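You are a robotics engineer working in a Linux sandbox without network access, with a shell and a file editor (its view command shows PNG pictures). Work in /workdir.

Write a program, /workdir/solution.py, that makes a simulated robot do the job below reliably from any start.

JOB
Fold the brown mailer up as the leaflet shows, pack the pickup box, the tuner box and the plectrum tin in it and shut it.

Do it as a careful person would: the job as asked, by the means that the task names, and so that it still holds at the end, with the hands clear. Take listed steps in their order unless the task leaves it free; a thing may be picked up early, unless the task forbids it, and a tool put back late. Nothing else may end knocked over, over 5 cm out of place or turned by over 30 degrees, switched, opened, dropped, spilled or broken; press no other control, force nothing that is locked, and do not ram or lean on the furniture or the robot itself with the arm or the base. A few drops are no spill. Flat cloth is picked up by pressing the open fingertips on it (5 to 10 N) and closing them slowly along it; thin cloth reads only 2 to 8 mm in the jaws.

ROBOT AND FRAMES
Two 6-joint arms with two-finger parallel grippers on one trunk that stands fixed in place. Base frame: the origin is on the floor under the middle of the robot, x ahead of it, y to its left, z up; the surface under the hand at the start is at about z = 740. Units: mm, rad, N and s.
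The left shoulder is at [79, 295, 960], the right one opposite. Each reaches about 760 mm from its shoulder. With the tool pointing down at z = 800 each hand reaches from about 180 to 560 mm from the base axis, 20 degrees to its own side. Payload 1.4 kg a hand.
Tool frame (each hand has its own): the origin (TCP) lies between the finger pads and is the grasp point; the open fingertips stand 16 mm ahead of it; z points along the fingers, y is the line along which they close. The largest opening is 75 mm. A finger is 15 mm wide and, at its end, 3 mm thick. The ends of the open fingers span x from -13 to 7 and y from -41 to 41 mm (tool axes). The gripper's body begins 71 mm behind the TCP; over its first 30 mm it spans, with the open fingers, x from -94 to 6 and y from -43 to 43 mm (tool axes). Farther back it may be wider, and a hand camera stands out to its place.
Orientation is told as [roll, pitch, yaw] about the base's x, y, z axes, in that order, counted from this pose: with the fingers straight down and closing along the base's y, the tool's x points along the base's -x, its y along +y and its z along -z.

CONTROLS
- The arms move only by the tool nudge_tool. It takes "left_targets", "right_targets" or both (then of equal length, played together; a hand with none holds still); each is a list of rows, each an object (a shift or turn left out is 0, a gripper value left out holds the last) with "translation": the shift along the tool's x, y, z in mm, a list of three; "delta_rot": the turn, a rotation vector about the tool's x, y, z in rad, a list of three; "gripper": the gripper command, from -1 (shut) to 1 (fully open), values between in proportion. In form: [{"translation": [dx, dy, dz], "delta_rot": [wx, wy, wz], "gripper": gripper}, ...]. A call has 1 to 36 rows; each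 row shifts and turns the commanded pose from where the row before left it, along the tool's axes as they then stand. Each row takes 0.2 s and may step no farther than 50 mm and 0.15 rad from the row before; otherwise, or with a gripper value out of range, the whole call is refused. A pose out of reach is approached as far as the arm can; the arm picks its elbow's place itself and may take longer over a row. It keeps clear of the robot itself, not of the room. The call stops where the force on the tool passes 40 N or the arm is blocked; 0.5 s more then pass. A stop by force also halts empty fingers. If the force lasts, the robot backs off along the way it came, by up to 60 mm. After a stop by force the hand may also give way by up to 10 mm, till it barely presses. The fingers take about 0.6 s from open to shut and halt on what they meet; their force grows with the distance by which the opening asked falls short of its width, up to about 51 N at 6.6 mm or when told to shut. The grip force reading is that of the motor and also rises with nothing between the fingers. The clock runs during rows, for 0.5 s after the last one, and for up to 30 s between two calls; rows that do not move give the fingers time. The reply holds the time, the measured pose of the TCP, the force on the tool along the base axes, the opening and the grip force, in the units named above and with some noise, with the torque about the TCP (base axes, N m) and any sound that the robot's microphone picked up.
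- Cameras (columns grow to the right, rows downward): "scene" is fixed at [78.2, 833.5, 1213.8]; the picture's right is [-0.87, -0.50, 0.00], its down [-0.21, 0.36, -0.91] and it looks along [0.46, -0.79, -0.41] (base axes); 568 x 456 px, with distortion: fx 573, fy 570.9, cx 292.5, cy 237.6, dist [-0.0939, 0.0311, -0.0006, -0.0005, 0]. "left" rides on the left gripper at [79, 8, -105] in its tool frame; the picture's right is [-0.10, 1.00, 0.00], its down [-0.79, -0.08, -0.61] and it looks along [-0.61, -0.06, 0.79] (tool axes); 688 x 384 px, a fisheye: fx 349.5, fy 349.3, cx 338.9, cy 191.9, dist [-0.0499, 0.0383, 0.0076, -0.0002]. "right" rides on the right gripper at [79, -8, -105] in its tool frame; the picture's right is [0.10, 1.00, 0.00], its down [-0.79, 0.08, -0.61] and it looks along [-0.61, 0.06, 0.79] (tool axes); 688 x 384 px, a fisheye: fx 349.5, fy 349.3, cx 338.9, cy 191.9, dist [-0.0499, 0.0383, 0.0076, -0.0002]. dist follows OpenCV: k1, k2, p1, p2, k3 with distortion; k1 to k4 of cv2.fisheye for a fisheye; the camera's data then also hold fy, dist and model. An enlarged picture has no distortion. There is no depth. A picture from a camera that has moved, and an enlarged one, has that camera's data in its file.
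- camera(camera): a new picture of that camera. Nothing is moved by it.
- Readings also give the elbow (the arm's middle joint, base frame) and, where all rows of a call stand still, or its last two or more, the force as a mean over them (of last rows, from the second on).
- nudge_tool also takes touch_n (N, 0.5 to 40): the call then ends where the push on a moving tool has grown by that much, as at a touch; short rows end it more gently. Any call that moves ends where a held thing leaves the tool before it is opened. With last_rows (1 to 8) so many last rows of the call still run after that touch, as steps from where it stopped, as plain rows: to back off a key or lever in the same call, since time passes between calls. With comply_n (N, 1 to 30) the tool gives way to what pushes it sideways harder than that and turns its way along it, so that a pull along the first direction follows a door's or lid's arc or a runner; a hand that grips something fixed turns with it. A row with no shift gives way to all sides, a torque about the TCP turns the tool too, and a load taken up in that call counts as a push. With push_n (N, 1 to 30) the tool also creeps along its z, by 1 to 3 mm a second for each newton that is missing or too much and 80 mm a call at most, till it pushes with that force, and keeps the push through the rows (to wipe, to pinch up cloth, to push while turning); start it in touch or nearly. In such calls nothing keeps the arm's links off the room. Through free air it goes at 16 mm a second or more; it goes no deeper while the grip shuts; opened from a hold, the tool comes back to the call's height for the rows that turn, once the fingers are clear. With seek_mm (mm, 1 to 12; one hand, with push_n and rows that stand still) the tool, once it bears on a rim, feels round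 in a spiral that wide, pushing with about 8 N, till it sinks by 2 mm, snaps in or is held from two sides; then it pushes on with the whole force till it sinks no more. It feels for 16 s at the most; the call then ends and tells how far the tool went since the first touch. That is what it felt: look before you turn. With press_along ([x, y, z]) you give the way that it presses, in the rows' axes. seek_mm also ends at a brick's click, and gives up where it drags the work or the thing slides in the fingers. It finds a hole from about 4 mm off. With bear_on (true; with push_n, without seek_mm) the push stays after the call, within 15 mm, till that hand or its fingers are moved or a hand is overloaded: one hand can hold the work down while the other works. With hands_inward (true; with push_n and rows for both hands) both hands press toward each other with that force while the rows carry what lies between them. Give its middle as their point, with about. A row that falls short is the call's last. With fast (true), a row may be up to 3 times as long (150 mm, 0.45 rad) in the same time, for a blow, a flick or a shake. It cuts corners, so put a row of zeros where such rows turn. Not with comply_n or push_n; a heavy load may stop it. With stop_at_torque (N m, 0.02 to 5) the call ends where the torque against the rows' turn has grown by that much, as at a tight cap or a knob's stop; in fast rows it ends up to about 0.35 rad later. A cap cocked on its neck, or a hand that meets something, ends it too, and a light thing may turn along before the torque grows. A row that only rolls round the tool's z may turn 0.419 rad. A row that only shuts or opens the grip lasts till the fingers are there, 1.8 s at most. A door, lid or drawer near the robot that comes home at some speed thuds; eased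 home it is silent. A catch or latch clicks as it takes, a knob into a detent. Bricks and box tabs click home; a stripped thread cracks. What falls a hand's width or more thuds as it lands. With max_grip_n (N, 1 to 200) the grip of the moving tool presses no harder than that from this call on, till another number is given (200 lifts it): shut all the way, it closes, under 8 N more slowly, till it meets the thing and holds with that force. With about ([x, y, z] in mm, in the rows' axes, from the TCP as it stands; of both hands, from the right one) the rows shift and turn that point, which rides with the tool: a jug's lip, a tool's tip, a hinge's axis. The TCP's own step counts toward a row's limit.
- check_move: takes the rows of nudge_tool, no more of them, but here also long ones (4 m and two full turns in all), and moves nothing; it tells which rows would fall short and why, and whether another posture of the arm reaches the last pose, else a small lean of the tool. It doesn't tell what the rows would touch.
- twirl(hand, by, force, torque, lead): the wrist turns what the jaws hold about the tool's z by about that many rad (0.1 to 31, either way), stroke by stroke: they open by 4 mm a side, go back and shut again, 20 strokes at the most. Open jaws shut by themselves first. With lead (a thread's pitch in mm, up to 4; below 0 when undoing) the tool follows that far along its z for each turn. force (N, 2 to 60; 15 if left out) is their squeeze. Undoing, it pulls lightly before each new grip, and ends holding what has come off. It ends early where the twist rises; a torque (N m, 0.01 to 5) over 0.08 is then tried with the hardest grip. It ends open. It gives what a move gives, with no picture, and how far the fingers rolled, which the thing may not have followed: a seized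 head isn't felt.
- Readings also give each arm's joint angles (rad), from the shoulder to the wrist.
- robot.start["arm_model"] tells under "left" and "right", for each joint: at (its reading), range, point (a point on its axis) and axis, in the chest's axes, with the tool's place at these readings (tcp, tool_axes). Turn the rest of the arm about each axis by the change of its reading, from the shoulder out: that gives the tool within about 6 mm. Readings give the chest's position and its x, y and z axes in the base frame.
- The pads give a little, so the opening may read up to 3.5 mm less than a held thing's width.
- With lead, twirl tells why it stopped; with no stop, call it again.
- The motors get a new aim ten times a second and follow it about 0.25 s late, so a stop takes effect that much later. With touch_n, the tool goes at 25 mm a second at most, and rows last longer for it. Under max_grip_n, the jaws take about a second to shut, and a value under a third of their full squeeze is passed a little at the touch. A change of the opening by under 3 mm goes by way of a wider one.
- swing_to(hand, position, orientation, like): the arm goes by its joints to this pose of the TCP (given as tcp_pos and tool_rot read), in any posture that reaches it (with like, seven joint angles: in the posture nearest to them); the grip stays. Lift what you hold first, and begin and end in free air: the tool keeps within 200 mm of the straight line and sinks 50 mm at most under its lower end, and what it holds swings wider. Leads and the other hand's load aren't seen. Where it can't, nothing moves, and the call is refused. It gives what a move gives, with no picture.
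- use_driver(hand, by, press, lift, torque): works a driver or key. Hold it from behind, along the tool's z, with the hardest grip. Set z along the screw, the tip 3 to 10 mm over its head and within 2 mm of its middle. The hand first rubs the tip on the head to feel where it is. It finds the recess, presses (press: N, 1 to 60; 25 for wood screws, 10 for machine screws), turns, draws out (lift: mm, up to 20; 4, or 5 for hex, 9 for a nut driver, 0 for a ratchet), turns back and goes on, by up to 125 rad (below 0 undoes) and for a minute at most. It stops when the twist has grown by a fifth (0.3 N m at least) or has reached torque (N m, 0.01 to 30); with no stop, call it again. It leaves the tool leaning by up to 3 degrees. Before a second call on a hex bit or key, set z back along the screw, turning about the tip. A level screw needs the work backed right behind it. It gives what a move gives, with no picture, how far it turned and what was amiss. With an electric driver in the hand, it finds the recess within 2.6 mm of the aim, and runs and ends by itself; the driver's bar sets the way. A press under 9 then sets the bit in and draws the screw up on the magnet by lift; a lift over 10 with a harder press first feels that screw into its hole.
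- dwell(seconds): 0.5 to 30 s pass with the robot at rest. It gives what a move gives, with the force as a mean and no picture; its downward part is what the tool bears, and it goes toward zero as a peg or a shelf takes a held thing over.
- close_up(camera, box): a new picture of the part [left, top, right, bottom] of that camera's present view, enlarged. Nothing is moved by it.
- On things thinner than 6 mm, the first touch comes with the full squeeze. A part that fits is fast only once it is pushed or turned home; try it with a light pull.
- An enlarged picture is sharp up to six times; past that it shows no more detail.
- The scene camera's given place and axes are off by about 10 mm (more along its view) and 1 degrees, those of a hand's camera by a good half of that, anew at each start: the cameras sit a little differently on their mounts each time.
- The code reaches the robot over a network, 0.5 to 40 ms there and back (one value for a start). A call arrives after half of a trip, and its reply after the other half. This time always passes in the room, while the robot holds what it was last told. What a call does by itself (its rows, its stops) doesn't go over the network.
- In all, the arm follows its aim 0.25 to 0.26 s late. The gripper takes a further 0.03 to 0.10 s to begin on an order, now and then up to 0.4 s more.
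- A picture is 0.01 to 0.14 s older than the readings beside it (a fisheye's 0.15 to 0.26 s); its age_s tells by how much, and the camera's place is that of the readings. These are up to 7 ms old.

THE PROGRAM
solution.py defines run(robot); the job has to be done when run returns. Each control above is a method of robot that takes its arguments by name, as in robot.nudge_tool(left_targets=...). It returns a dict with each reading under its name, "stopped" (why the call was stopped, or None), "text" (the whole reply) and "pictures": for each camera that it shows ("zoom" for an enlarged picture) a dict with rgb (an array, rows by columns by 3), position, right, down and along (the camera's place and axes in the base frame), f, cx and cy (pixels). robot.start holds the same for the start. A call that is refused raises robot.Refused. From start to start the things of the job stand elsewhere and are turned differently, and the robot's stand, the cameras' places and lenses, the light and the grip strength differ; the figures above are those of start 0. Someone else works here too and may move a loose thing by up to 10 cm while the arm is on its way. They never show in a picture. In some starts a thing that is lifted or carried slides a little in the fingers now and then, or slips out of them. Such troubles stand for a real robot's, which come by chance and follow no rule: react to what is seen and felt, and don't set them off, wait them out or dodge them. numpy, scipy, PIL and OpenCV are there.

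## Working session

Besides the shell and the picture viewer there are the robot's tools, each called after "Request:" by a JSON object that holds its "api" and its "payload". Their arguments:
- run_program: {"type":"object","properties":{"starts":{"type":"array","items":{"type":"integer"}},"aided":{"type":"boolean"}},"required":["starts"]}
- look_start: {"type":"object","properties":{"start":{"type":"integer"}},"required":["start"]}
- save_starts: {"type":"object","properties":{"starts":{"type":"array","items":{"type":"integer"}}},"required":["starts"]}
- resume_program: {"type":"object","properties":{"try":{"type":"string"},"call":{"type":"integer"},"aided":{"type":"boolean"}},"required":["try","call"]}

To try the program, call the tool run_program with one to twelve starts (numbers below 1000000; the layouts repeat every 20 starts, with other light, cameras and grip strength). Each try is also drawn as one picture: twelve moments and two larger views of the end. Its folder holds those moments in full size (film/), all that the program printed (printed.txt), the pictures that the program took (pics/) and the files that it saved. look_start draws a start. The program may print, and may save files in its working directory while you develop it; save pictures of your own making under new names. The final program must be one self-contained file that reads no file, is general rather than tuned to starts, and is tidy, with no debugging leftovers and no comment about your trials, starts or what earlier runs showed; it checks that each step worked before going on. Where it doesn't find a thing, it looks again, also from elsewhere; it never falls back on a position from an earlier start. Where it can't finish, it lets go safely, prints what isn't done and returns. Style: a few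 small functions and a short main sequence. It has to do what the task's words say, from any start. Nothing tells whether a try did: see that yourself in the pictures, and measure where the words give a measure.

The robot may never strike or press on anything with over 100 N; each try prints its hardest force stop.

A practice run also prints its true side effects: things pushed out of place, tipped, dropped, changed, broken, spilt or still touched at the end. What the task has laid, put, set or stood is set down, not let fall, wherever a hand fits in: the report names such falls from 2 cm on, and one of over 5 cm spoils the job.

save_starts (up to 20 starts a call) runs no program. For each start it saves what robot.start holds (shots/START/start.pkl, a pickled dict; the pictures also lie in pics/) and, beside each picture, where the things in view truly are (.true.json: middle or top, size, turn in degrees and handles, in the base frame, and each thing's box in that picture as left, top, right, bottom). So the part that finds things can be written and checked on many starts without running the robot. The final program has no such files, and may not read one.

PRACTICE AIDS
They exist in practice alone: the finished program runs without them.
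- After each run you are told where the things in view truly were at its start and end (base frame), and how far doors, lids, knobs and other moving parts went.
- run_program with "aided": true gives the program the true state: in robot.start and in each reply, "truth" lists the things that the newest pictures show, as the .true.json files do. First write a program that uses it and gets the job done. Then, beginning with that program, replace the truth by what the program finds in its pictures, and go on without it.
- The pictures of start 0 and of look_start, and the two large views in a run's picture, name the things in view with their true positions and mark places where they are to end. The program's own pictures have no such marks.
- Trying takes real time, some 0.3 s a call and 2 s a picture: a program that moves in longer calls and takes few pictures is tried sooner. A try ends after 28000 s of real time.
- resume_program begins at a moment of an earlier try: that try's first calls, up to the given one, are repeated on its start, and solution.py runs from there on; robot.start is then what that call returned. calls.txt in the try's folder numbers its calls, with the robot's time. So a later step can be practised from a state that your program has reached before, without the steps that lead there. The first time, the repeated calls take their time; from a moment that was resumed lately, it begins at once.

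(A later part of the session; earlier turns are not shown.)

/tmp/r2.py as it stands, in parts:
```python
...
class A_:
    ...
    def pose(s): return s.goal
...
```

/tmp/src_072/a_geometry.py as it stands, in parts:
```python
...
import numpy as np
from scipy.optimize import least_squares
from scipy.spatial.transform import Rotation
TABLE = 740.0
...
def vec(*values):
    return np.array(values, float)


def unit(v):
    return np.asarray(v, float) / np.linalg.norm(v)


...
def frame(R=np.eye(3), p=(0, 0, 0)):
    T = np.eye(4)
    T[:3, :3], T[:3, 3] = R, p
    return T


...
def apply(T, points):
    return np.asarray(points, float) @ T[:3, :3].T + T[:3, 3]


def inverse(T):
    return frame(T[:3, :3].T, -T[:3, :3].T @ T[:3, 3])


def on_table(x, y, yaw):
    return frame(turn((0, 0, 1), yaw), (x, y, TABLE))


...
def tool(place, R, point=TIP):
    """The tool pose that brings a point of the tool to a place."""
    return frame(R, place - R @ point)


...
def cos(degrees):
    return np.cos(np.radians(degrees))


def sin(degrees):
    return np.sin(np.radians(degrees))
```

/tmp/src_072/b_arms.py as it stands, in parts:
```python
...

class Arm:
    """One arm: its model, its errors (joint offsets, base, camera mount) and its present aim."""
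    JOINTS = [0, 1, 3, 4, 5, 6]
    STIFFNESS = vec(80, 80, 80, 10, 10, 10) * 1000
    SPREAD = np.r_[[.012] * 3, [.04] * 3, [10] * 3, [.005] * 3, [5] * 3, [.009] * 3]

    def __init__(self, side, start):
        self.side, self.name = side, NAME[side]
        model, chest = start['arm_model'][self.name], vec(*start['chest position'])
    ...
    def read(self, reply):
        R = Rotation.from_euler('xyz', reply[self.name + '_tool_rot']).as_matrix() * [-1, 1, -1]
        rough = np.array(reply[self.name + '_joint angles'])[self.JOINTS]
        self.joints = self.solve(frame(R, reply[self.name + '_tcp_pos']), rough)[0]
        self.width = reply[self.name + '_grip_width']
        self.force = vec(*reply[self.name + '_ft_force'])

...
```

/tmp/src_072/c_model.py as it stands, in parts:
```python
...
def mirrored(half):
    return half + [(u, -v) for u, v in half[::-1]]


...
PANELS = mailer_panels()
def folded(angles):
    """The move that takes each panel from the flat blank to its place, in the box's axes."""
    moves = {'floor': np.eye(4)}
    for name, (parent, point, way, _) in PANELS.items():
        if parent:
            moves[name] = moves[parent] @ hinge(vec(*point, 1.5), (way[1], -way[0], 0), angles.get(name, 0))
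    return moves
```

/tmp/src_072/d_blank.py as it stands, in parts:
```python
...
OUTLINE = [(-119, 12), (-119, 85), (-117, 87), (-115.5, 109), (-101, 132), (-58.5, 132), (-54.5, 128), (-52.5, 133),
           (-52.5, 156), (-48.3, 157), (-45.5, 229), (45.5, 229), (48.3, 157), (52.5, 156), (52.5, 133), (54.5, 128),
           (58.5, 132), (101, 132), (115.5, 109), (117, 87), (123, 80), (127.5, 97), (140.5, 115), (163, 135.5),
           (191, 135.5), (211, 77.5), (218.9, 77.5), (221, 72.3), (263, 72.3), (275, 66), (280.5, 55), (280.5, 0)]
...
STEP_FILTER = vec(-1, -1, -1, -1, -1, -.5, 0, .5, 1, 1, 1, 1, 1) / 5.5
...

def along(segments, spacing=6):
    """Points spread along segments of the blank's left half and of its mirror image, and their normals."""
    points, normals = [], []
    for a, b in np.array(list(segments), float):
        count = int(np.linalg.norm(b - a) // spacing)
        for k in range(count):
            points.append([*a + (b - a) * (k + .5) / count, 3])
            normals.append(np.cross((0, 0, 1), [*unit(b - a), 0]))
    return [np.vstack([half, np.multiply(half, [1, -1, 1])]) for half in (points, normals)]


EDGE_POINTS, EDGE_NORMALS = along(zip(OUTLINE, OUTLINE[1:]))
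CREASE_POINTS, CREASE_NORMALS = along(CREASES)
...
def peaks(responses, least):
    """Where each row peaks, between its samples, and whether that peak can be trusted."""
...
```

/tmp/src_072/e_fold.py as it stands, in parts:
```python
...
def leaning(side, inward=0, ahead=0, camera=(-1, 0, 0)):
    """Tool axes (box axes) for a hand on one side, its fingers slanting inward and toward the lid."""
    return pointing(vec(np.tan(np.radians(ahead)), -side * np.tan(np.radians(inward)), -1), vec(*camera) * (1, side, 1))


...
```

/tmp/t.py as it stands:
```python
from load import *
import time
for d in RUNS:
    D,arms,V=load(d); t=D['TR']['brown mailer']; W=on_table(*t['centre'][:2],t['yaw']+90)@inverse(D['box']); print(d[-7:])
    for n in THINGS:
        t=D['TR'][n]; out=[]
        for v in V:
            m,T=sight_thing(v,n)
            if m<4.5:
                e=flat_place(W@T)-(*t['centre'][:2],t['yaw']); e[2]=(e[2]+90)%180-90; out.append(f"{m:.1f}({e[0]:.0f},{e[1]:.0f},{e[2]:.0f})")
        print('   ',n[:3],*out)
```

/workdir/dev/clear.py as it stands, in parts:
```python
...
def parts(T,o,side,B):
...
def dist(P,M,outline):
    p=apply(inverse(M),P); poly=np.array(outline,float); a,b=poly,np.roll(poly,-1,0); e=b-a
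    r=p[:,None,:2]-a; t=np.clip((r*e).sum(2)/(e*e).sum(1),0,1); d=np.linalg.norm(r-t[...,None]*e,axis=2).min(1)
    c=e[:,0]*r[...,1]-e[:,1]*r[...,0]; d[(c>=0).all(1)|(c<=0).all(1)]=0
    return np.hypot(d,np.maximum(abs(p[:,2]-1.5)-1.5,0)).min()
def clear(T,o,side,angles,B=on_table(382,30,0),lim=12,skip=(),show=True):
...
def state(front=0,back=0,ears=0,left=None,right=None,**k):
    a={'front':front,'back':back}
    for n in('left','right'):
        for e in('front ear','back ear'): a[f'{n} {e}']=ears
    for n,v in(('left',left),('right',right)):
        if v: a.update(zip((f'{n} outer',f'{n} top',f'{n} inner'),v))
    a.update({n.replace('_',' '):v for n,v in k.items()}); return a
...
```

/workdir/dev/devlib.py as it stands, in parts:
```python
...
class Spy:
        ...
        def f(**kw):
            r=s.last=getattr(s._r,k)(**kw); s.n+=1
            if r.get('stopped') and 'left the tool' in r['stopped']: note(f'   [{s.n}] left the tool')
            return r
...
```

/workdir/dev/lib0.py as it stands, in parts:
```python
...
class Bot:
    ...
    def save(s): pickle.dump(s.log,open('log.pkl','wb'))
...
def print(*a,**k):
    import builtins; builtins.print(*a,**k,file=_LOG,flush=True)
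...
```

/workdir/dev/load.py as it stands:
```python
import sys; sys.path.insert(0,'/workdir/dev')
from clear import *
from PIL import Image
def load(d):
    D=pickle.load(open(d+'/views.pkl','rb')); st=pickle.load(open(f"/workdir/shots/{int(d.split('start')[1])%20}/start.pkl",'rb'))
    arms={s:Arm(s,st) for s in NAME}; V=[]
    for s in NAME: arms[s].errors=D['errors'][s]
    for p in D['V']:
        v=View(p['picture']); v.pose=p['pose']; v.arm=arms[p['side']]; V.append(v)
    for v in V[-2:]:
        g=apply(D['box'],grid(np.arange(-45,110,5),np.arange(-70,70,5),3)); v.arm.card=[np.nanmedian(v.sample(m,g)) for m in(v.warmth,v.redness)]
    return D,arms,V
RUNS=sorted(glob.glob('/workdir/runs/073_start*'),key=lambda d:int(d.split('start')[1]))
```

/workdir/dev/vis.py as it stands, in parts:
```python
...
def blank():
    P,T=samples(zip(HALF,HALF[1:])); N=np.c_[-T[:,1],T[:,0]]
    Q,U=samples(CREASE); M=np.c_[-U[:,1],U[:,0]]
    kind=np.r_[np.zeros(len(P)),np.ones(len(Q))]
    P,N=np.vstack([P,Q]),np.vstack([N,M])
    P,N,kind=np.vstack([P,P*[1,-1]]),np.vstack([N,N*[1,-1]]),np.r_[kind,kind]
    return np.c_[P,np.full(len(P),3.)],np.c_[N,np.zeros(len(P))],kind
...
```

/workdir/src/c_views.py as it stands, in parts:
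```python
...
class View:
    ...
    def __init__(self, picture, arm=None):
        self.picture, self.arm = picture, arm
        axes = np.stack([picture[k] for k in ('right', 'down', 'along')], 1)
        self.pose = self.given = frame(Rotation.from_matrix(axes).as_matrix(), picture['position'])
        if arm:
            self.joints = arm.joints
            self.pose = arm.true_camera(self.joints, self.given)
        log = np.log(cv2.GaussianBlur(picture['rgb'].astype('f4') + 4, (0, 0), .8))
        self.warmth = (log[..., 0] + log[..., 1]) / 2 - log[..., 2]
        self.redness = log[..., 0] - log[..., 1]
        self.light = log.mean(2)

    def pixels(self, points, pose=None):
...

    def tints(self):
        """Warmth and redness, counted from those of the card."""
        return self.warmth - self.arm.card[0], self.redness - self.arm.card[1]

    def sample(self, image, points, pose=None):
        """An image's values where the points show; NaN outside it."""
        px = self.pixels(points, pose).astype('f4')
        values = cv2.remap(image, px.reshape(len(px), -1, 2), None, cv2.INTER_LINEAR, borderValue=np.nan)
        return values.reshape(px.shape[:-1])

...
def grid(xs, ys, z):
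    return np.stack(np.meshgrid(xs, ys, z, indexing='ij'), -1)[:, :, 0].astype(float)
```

View /tmp/g.png

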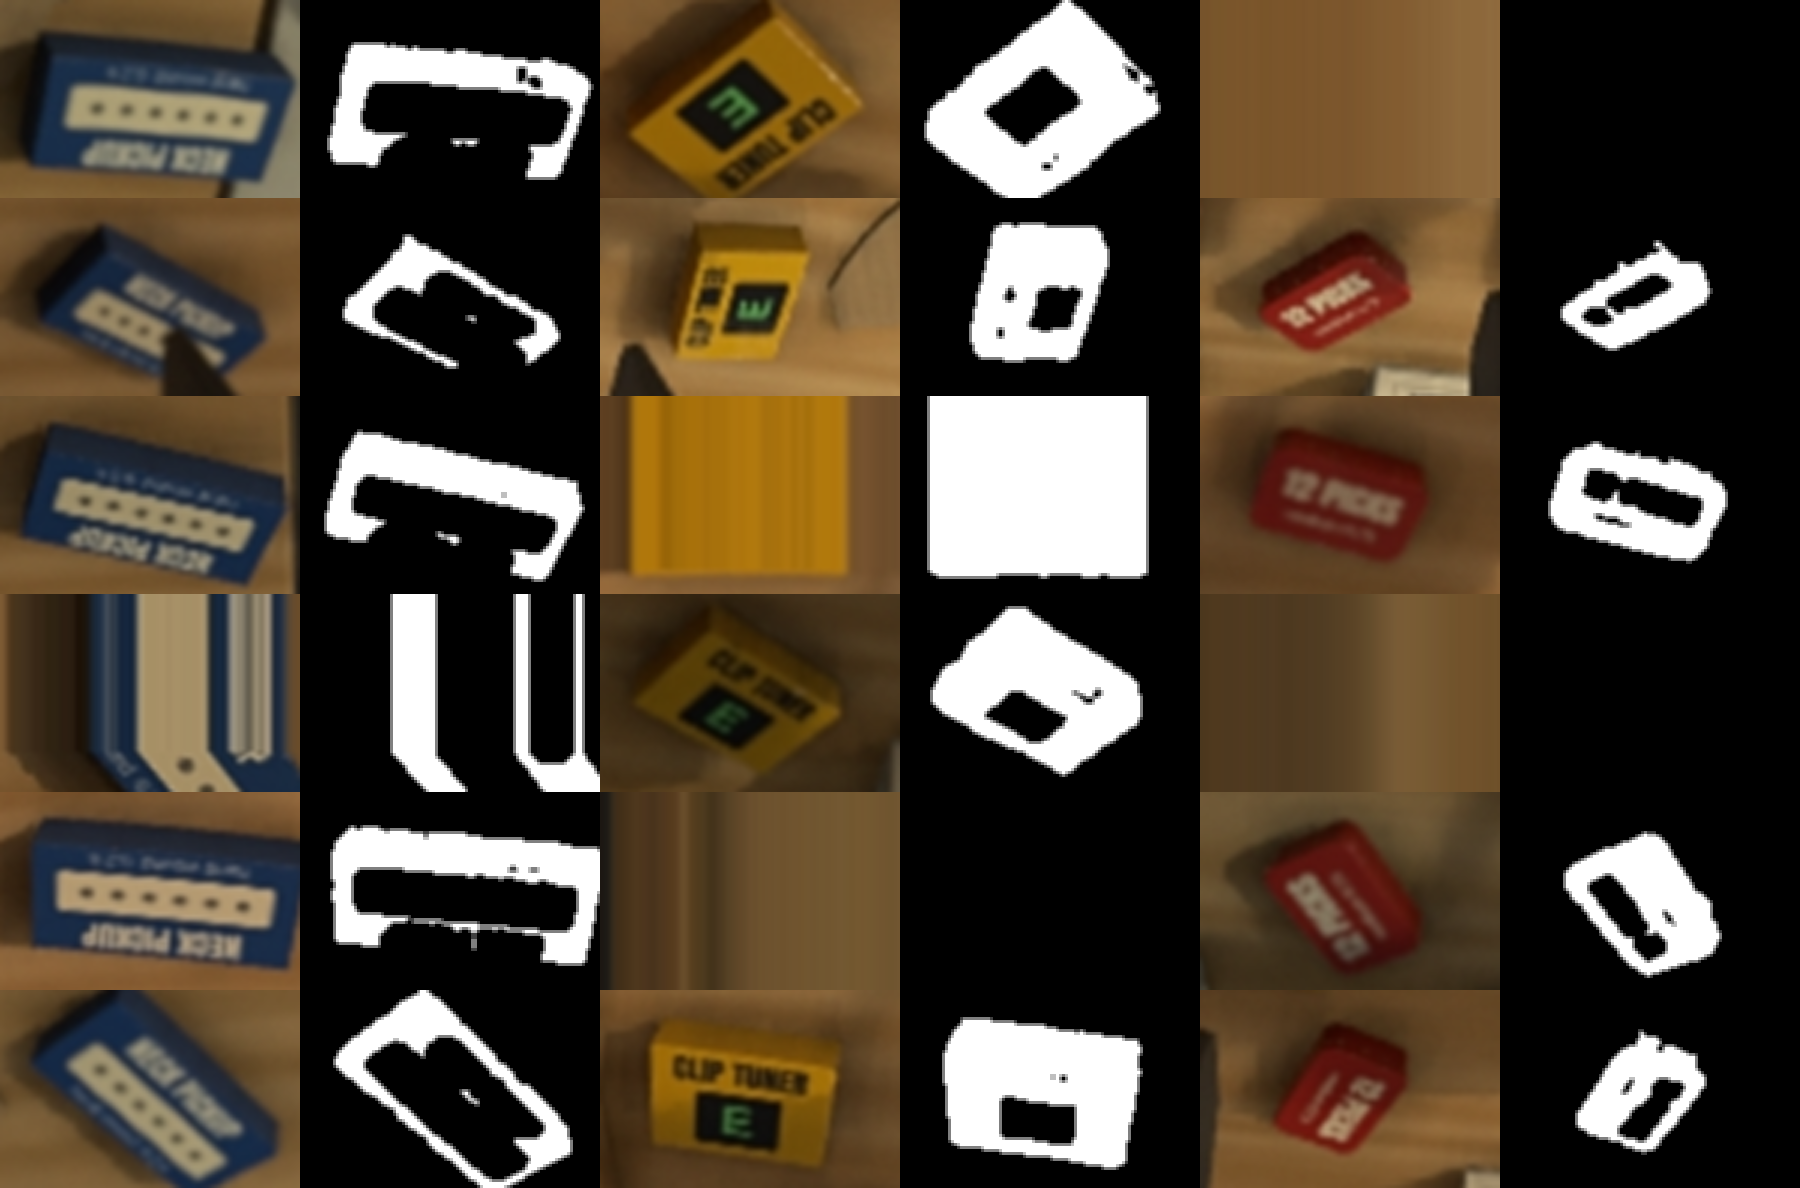

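```bash
cd /workdir; cat > src/f_things.py <<'E'


# ---------------------------------------------------------------- the things

THINGS = {'pickup box': (90, 44, 18), 'tuner box': (64, 46, 17), 'plectrum tin': (59, 39, 16)}
COMPASS = vec(*[(cos(angle), sin(angle), 0) for angle in range(0, 360, 15)])


def coloured(view, name):
    """Where a picture surely shows a thing's colour (blue, yellow, red), and how unlike that colour each pixel is."""
    w, r = view.tints()
    sure, unlike = {'pickup box': ((w < -.75) & (r < -.34), np.clip(w, -.6, 0)),
                    'tuner box': ((w - 2 * r > .35) & (w > .3), np.clip(2 * r - w, -.7, -.05)),
                    'plectrum tin': ((r > .3) & (r > 1.2 * w + .1), np.clip(.5 * w - r, -.35, -.03) * 2)}[name]
    return cv2.morphologyEx(sure.astype('u1'), cv2.MORPH_CLOSE, np.ones((5, 5))), unlike.astype('f4')


def corners(size):
    return vec(*[(a / 2, b / 2, c) for a in (-1, 1) for b in (-1, 1) for c in (0, 1)]) * size


def sight_thing(view, name, level=0):
    """Fit a thing's outline to each patch of its colour; gives the best as (the share of the outline seen, frame)."""
    size, eye, best = THINGS[name], view.pose[:3, 3], (0, None)
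    sure, unlike = coloured(view, name)

    def on_top(points):
        return eye + (points - eye) * ((TABLE + level + size[2] - eye[2]) / (points[:, 2:] - eye[2]))

    def shape(x):
        return on_top(apply(on_table(*x), corners(size)) + (0, 0, level))

    def fit(x, normals, spans):
        return least_squares(lambda x: (shape(x) @ normals.T).max(0) - spans, x, loss='cauchy', ftol=1e-3)

    for contour in cv2.findContours(sure, cv2.RETR_EXTERNAL, cv2.CHAIN_APPROX_SIMPLE)[0]:
        hull = cv2.convexHull(contour)
        rays = view.rays(hull[:, 0])
        if cv2.contourArea(hull) < 250 or rays[:, 2].max() > -.3:
            continue
        spans = (on_top(eye + rays) @ COMPASS.T).max(0) + 1.5
        found = min((fit([*(spans @ COMPASS / 12)[:2], yaw], COMPASS, spans) for yaw in (0, 60, 120)), key=lambda f: f.cost)
        for reach in (8, 5, 3):
            ring = cv2.convexHull(shape(found.x)[:, :2].astype('f4'), clockwise=True)[:, 0]
            points, normals = spread(zip(ring, np.roll(ring, -1, 0)), 4, TABLE + level + size[2])
            strips = points[:, None] + normals[:, None] * np.arange(-reach - 3, reach + 3.1, .5)[:, None]
            shifts, good = peaks(np.lib.stride_tricks.sliding_window_view(view.sample(unlike, strips), 13, 1) @ STEP_FILTER, .15)
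            if good.sum() < 12:
                break
            found = fit(found.x, normals[good], ((points * normals).sum(1) + shifts / 2 - reach)[good])
        else:
            best = max(best, ((abs(found.fun) < 2).sum() / len(points), on_table(*found.x) @ frame(p=(0, 0, level))), key=lambda b: b[0])
    return best
E
python3 - <<'E'
p='/workdir/src/d_blank.py'; s=open(p).read()
a=s.index('def along(segments'); b=s.index('EDGE_POINTS, EDGE')
s=s[:a]+'''def spread(segments, spacing, height):
    """Points spread along level segments, and the normals to their left."""
    points, normals = [], []
    for a, b in np.array(list(segments), float):
        count = int(np.linalg.norm(b - a) // spacing)
        for k in range(count):
            points.append([*a + (b - a) * (k + .5) / count, height])
            normals.append(np.cross((0, 0, 1), [*unit(b - a), 0]))
    return np.array(points), np.array(normals)


def along(segments):
    """Points along segments of the blank's left half and of its mirror image, and their normals."""
    return [np.vstack([half, half * [1, -1, 1]]) for half in spread(segments, 6, 3)]


'''+s[b:]
open(p,'w').write(s)
E
sed -i 's/if m<4.5/if m>.4/; s/{m:.1f}/{m*100:.0f}/' /tmp/t.py; time dev/py /tmp/t.py
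```

```text
_start0
    pic 64(4,4,5) 94(3,3,1)
    tun 68(2,3,-3) 95(2,1,2) 90(6,4,-1) 98(4,-1,1) 98(5,-0,1) 100(3,-1,-0) 54(-3,-1,-10) 100(-2,-1,-1)
    ple 80(3,3,1) 73(2,-1,1) 81(1,1,0) 81(-1,-2,1)
_start1
    pic 97(-1,2,-1) 41(2,-11,10) 59(3,-1,6) 67(-2,3,2)
    tun 67(-2,7,-2) 100(1,-0,-0) 46(2,5,-2) 96(-1,0,-1)
    ple 45(-4,6,11) 75(1,0,-5) 90(5,-2,0) 82(4,-1,-1) 70(-5,4,4)
_start2
    pic 50(11,3,6) 82(7,0,1)
    tun 90(5,3,-0) 100(-0,-6,-1) 97(2,-0,1) 78(0,-6,-5) 69(-10,-3,5)
    ple 65(-6,-5,1) 66(-1,-8,-2) 77(1,-1,-5) 65(-9,-1,-4)
_start3
    pic 82(1,0,1) 100(4,2,-0) 59(-0,-9,3) 88(3,1,-1) 78(1,-3,3) 60(-4,-1,-3)
    tun 100(1,-3,3) 70(-3,2,4) 100(-1,-2,4)
    ple 73(-1,4,3) 77(0,-3,4) 83(3,3,-1) 65(-3,1,10) 61(1,-2,-7)
_start5
    pic 99(-1,-0,-1) 52(2,3,-2) 100(5,0,-0) 100(5,2,-1) 68(5,0,-3)
    tun 66(-5,10,-1) 100(-1,-3,0) 81(3,5,-0) 77(-5,4,-1) 87(-3,-1,1)
    ple 48(0,5,15) 67(1,-4,-7) 56(2,2,-9) 50(-5,2,-0)
_start7
    pic 100(-1,3,1) 44(2,7,-1) 100(2,5,1) 59(3,3,-3) 99(2,5,-1) 70(-0,0,0)
    tun 52(-3,6,2) 98(2,-0,-0) 68(4,6,1) 100(5,-1,-1) 83(3,4,2) 93(5,-1,-2) 45(-4,6,12)
    ple 48(-2,4,-3) 75(3,2,1) 77(5,-0,1) 68(4,3,1) 60(0,2,-4)
_start9
    pic 100(2,0,-1)
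    tun 73(-4,4,-4) 97(-1,-1,-2) 71(6,3,-4) 100(1,-5,0) 75(2,0,-1) 98(1,-4,-2) 88(-5,-2,-0)
    ple 89(0,-2,-1) 76(-3,1,-7) 85(-3,-3,2)
start11
    pic 89(6,1,0) 52(2,-6,-4) 57(-2,-1,-1)
    tun 74(-3,3,5) 86(-4,-3,5) 100(1,6,1) 89(1,-5,-0) 100(2,0,2) 65(2,-3,2) 93(-5,-0,-4) 98(-4,-2,-1)
    ple 84(-3,4,-4) 90(-4,-4,-1) 88(1,-6,0) 88(2,-4,-1)
start12
    pic 97(-3,3,2) 84(1,5,-3) 100(1,2,0) 54(-3,3,-6)
    tun 89(2,-2,3) 82(-2,5,2) 91(1,-1,-1)
    ple 58(0,16,-1) 82(5,-3,-1) 72(2,5,5)
start13
    pic 99(5,0,-0) 60(3,-5,2) 99(3,-1,-2) 81(4,-2,2)
    tun 100(-0,-3,3) 58(-4,-0,4) 100(-3,-3,1)
    ple 60(-0,-2,-4) 86(1,-4,-3) 51(0,2,6) 90(2,-3,-1)
start14
    pic 90(4,1,0) 69(3,-2,3) 75(-4,-1,-2)
    tun 76(-5,10,4) 58(0,8,-1) 73(0,11,3) 100(2,-4,1) 72(-0,5,-0) 95(2,-3,-3) 76(-9,5,1)
    ple 49(2,-3,11)
start17
    pic 80(-3,1,-3) 100(-0,4,1) 77(2,3,5) 47(1,-4,-4)
    tun 62(1,-3,4) 82(-2,1,-0) 96(-1,-2,0)
    ple 67(-5,10,2) 82(0,-1,0) 73(0,11,2) 82(4,-2,6) 81(3,4,3) 80(4,-1,5) 78(-5,5,5) 51(-3,-0,2)
real	0m25.212s
user	0m24.197s
sys	0m1.103s
```

```bash
cd /workdir; cat >> src/f_things.py <<'E'


def outside(T, size, points):
    """How far points are from a thing, seen from above."""
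    return np.linalg.norm(np.maximum(abs(apply(inverse(T), points)[..., :2]) - vec(*size[:2]) / 2, 0), axis=-1)


class Room:
    """The table: how much room each cell has before something that is neither wood nor card nor one of the things."""
    CELLS = grid(np.arange(100, 900, 5), np.arange(-700, 700, 5), TABLE)

    def __init__(self, views, box, things):
        free = np.zeros(self.CELLS.shape[:2], bool)
        for view in views:
            w, r = view.tints()
            free |= view.sample(((abs(w - .13) < .27) & (abs(r - .45 * w) < .1)).astype('f4'), self.CELLS) > .9
        for name, T in things.items():
            free |= outside(T, THINGS[name], self.CELLS) < 14
        labels = cv2.connectedComponents(cv2.morphologyEx(free.astype('u1'), cv2.MORPH_OPEN, np.ones((3, 3))))[1]
        free = labels == self.at(box[:3, 3], labels)
        self.room = 5 * (distance_transform_edt(free) - distance_transform_edt(~free))

    def at(self, points, values=None):
        index = np.clip(np.round((points - self.CELLS[0, 0])[..., :2] / 5).astype(int), 0, np.subtract(self.CELLS.shape[:2], 1))
        return (self.room if values is None else values)[index[..., 0], index[..., 1]]

    def lane(self):
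        """The y at which to fold: near the robot's middle, with room for a hand at either end of the blank."""
        ys = np.arange(-90, 91, 5)
        ends = grid(np.arange(310, 430, 10), vec(-345, -290, -240, 240, 290), TABLE)
        return max(ys, key=lambda y: min(self.at(ends + (0, y, 0)).min(), 5) - .2 * abs(y - 20))
E
sed -i 's/^from scipy.optimize/from scipy.ndimage import distance_transform_edt\nfrom scipy.optimize/' src/a_geometry.py
cat >> dev/load.py <<'E'
def things_of(V): return {n:max((sight_thing(v,n) for v in V),key=lambda b:b[0])[1] for n in THINGS}
def px(X): return np.int32(np.c_[(700-X[:,1])/3,(800-X[:,0])/3])
def draw(im,T,size,col,w=1): cv2.polylines(im,[px(apply(T,corners(size)[[0,2,6,4]]))],True,col,w)
def drawblank(im,B,col): cv2.polylines(im,[px(apply(B,[(u,v,0) for u,v in mirrored(OUTLINE)]))],True,col,1)
def drawroom(R):
    g=grid(np.arange(800,100,-3),np.arange(700,-700,-3),740); r=R.at(g)
    return np.ascontiguousarray(np.dstack([np.where(r>0,np.clip(170+r*2,0,255),90)]*3).astype('u1'))
E
cat > /tmp/t3.py <<'E'
from load import *
ims=[]; C={}
for d in RUNS:
    D,arms,V=load(d); th=things_of(V); R=Room(V,D['box'],th); im=drawroom(R); drawblank(im,D['box'],(200,120,0)); y=R.lane(); drawblank(im,on_table(382,y,0),(0,160,0))
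    for n,c in zip(THINGS,((0,0,255),(200,170,0),(255,0,0))): draw(im,th[n],THINGS[n],c,2)
    cv2.putText(im,f'{d[-7:]} y={y}',(5,20),0,.6,(255,255,255),1); ims.append(im); C[d]=(th,R.room)
pickle.dump(C,open('/tmp/rooms.pkl','wb'))
Image.fromarray(np.vstack([np.hstack(ims[k:k+4]) for k in range(0,12,4)])).save('/tmp/g.png')
E
dev/py /tmp/t3.py
```

```text
(no output)
```

View /tmp/g.png

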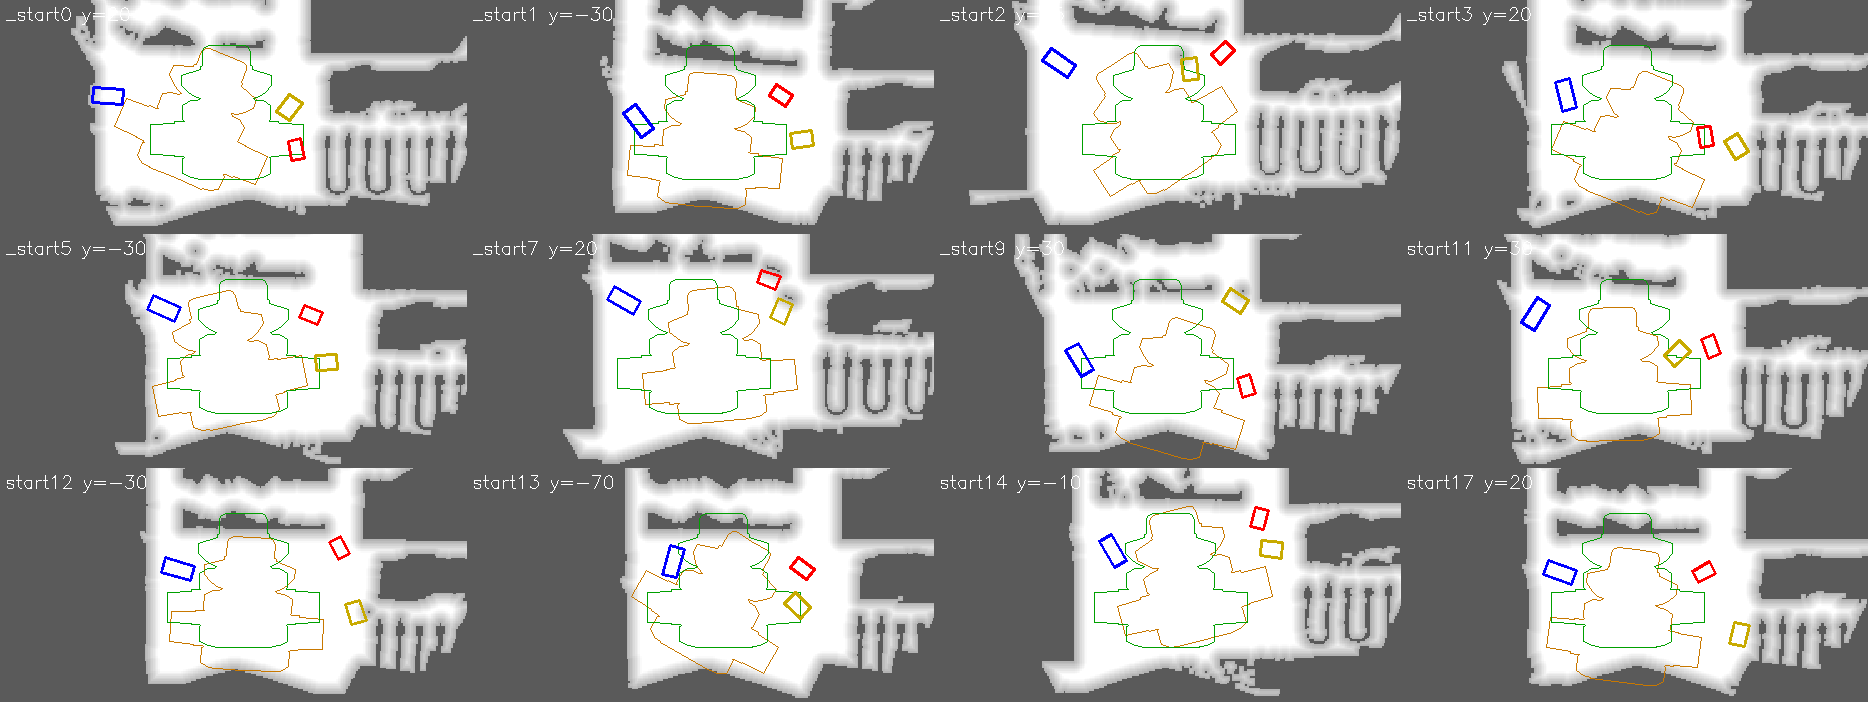

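```bash
cd /workdir; python3 - <<'E'
p='/workdir/src/f_things.py'; s=open(p).read()
a=s.index("        free = np.zeros(self.CELLS"); b=s.index("        self.room = 5")
s=s[:a]+'''        votes = np.zeros(self.CELLS.shape[:2])
        for view in views:
            w, r = view.tints()
            brown = np.where((abs(w - .15) < .25) & (abs(r - .45 * w) < .1), 1, -1.5).astype('f4') * view.clear()
            for name, T in things.items():
                cv2.fillConvexPoly(brown, cv2.convexHull(view.pixels(apply(T, corners(THINGS[name]) * 1.15)).astype('i4')), .1)
            steep = (view.pose[2, 3] - TABLE) / np.linalg.norm(self.CELLS - view.pose[:3, 3], axis=2)
            votes += np.nan_to_num(view.sample(brown, self.CELLS)) * steep ** 3
        labels = cv2.connectedComponents(cv2.morphologyEx((votes > 0).astype('u1'), cv2.MORPH_OPEN, np.ones((7, 7))))[1]
        free = binary_fill_holes(labels == self.at(box[:3, 3], labels))
'''+s[b:]
open(p,'w').write(s)
p='/workdir/src/c_views.py'; s=open(p).read()
s=s.replace('''    def tints(self)''','''    def clear(self):
        """Where the camera's own hand does not hide the view."""
        mask = np.ones(self.light.shape, 'u1')
        for part in hand_shape(self.opening + 3)[:3]:
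            cv2.fillConvexPoly(mask, cv2.convexHull(self.pixels(apply(self.hand, part)).astype('i4')), 0)
        return cv2.erode(mask, np.ones((19, 19)))

    def tints(self)''',1)
s=s.replace("self.joints = arm.joints\n","self.joints, self.hand, self.opening = arm.joints, arm.pose, arm.width\n")
open(p,'w').write(s)
p='/workdir/src/b_arms.py'; s=open(p).read()
s=s.replace('''class Arm:''','''def hand_shape(opening):
    """Points on the two fingers, the gripper's body and its camera, in the tool's axes."""
    slices = ((16, -8, 2), (0, -20, 6.5), (-20, -35, 12), (-40, -55, 19), (-58, -97, 24))
    finger = vec(*[(x, opening / 2 + y, z) for z, back, thick in slices for x in (4, back / 2, back) for y in (0, thick)])
    body = vec(*[(x, y, z) for x in (4, -46, -97) for y in (-43, 0, 43) for z in (-71, -90)])
    return finger, finger * (1, -1, 1), body, vec((100, 25, -105), (100, -25, -105), (-76, 0, -200))


class Arm:''',1)
open(p,'w').write(s)
E
sed -i 's/import distance_transform_edt/import binary_fill_holes, distance_transform_edt/' src/a_geometry.py
sed -i "s/v.arm=arms\[p\['side'\]\]; V.append(v)/v.arm=a=arms[p['side']]; v.opening=75; v.hand=v.pose@inverse(a.true_camera(a.joints,View(st['pictures'][a.name]).given))@a.pose; V.append(v)/" dev/load.py
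sed -i "s/^Image.fromarray(np.vstack(\[np.hstack(ims.*/rows=[np.hstack(ims[k:k+4]) for k in range(0,12,4)]; rows.append(np.hstack([cv2.resize(v.picture['rgb']\/\/(2-v.clear())[...,None],ims[0].shape[1::-1]) for v in V[:4]])); Image.fromarray(np.vstack(rows)).save('\/tmp\/g.png')/" /tmp/t3.py
dev/py /tmp/t3.py
```

```text
(no output)
```

View /tmp/g.png

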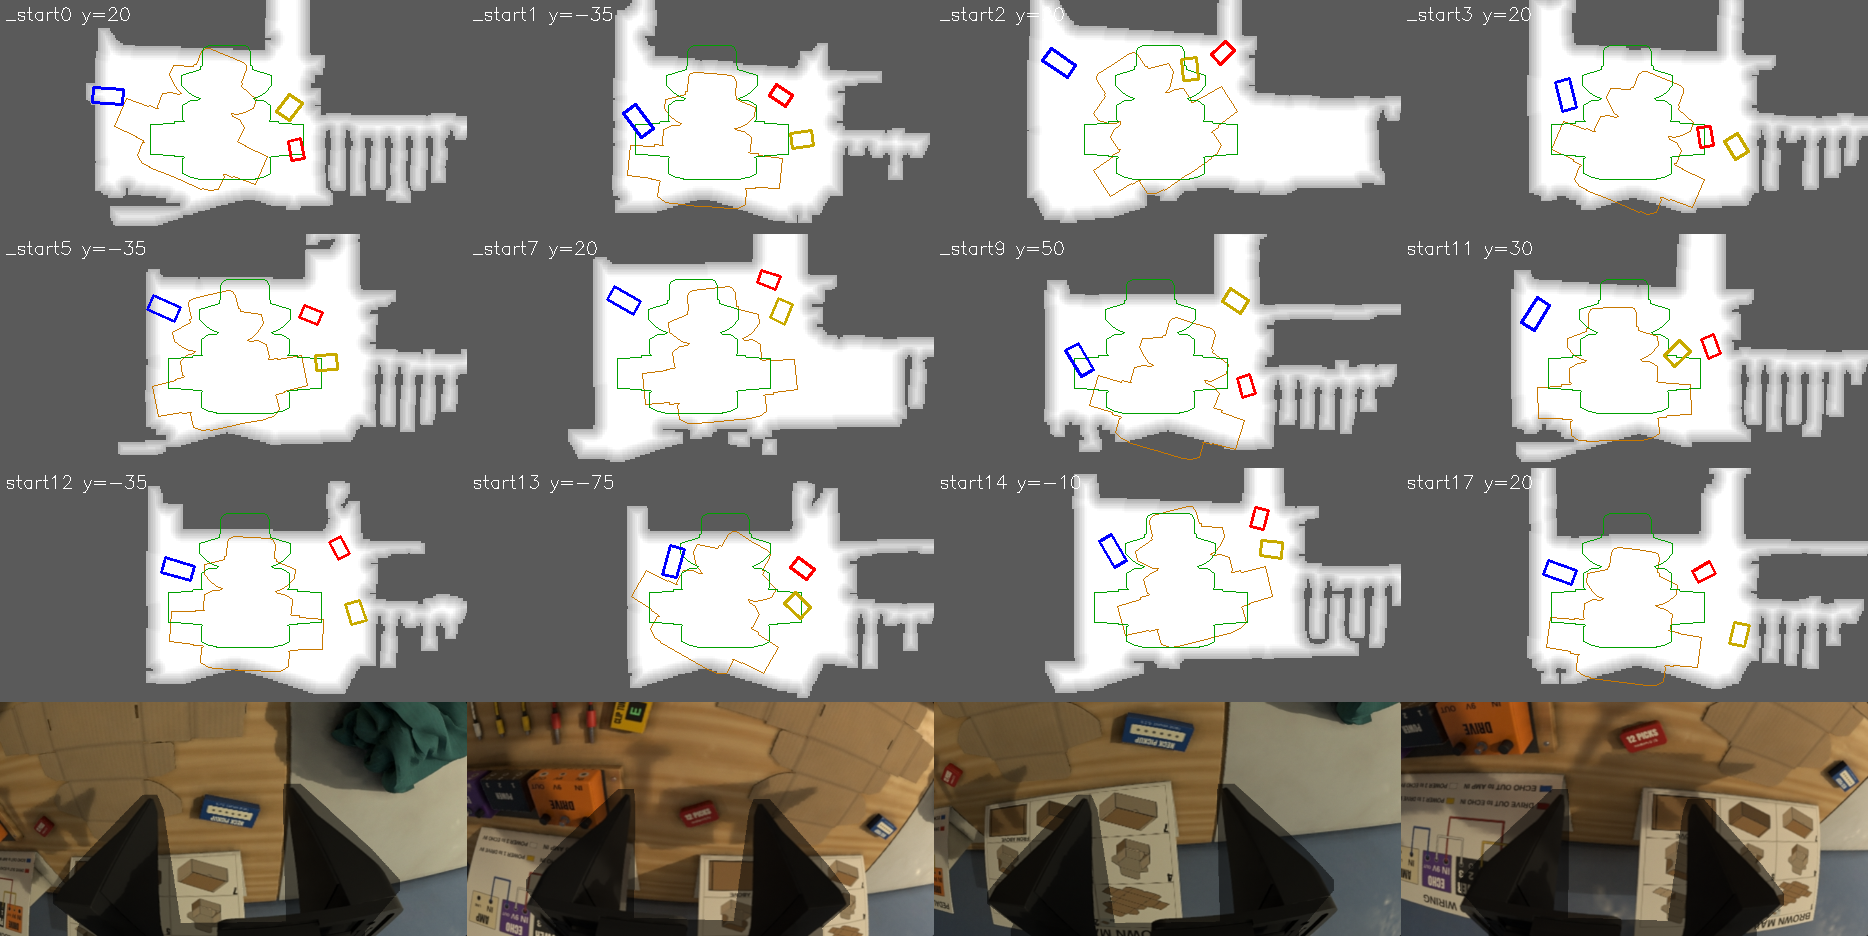

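```bash
cd /workdir; sed -i 's/free = binary_fill_holes(labels == self.at(box\[:3, 3\], labels))/free = labels == self.at(box[:3, 3], labels)/' src/f_things.py; sed -i 's/import binary_fill_holes, /import /' src/a_geometry.py
cat > /tmp/c4.py <<'E'
from clear import *
A=state(front=90,back=87,ears=90,left=(90,88,92),right=(90,88,92),left_wing=12,right_wing=12)
for side,y in((1,-60),(1,40),(-1,-60),(-1,40)):
  B=on_table(382,y,0)
  for tau in(0,15,30):
    for ahead in(5,12):
        R=leaning(side,tau,ahead,(0,1,0)); out=[]
        for w in(13,50,90):
            T=tool(vec(8,0,w),R,vec(-5,0,10)); P,miss,q=parts(T,50,side,B); M=folded(A)
            d=lambda ks,ns:min(dist(P[k],M[n],PANELS[n][3]) for k in ks for n in ns)
            out.append('%2.0f/%2.0f/%2.0f/%2.0f'%(d(['fin'],['front']),d(['fin','body'],['back','lid']),d(['fin','body'],['left inner','right inner','left top','right top']),d(['wrist','motor'],['lid','flap','left wing','right wing']))+('M' if miss>1 else ' '))
        print(side,y,tau,ahead,*out,'motor u %.0f'%P['wrist'][:,0].max())
E
dev/py /tmp/c4.py
```

```text
1 -60 0 5  6/ 4/ 1/ 3  20/ 6/34/ 7  41/ 8/68/28  motor u 78
1 -60 0 12  0/13/ 0/22  15/15/28/26  37/17/64/43  motor u 54
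1 -60 15 5  5/ 3/26/ 0  19/ 5/56/ 0  39/ 7/73/32  motor u 80
1 -60 15 12  0/12/20/ 6  14/14/50/14  35/16/72/45  motor u 55
1 -60 30 5  4/ 2/29/ 0  17/ 4/48/ 1  36/ 6/68/32  motor u 81
1 -60 30 12  0/10/26/ 5  11/12/45/18  33/14/66/46  motor u 56
1 40 0 5  6/ 4/ 1/ 0  20/ 6/34/ 0  41/ 8/68/23  motor u 86
1 40 0 12  0/13/ 0/10  15/15/28/16  37/17/64/37  motor u 62
1 40 15 5  5/ 3/26/ 0  19/ 5/56/ 0  39/ 7/73/28  motor u 88
1 40 15 12  0/12/20/ 0  14/14/50/ 5  35/16/72/40  motor u 63
1 40 30 5  4/ 2/29/ 0  17/ 4/48/ 0  36/ 6/68/27  motor u 90
1 40 30 12  0/10/26/ 0  11/12/45/ 8  33/14/66/41  motor u 66
-1 -60 0 5  6/ 4/ 1/ 0  20/ 6/34/ 0  41/ 8/68/22  motor u 87
-1 -60 0 12  0/13/ 0/ 7  15/15/28/14  37/17/64/36  motor u 64
-1 -60 15 5  5/ 3/26/ 0  19/ 5/56/ 0  39/ 7/73/27  motor u 89
-1 -60 15 12  0/12/20/ 0  14/14/50/ 3  35/16/72/39  motor u 65
-1 -60 30 5  4/ 2/29/ 0  17/ 4/48/ 0  36/ 6/68/26  motor u 91
-1 -60 30 12  0/10/26/ 0  11/12/45/ 5  33/14/66/40  motor u 67
-1 40 0 5  6/ 4/ 1/ 2  20/ 6/34/ 5  41/ 8/68/27  motor u 80
-1 40 0 12  0/13/ 0/20  15/15/28/24  37/17/64/42  motor u 56
-1 40 15 5  5/ 3/26/ 0  19/ 5/56/ 0  39/ 7/73/31  motor u 81
-1 40 15 12  0/12/20/ 5  14/14/50/12  35/16/72/44  motor u 56
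-1 40 30 5  4/ 2/29/ 0  17/ 4/48/ 0  36/ 6/68/32  motor u 83
-1 40 30 12  0/10/26/ 3  11/12/45/16  33/14/66/46  motor u 58
```

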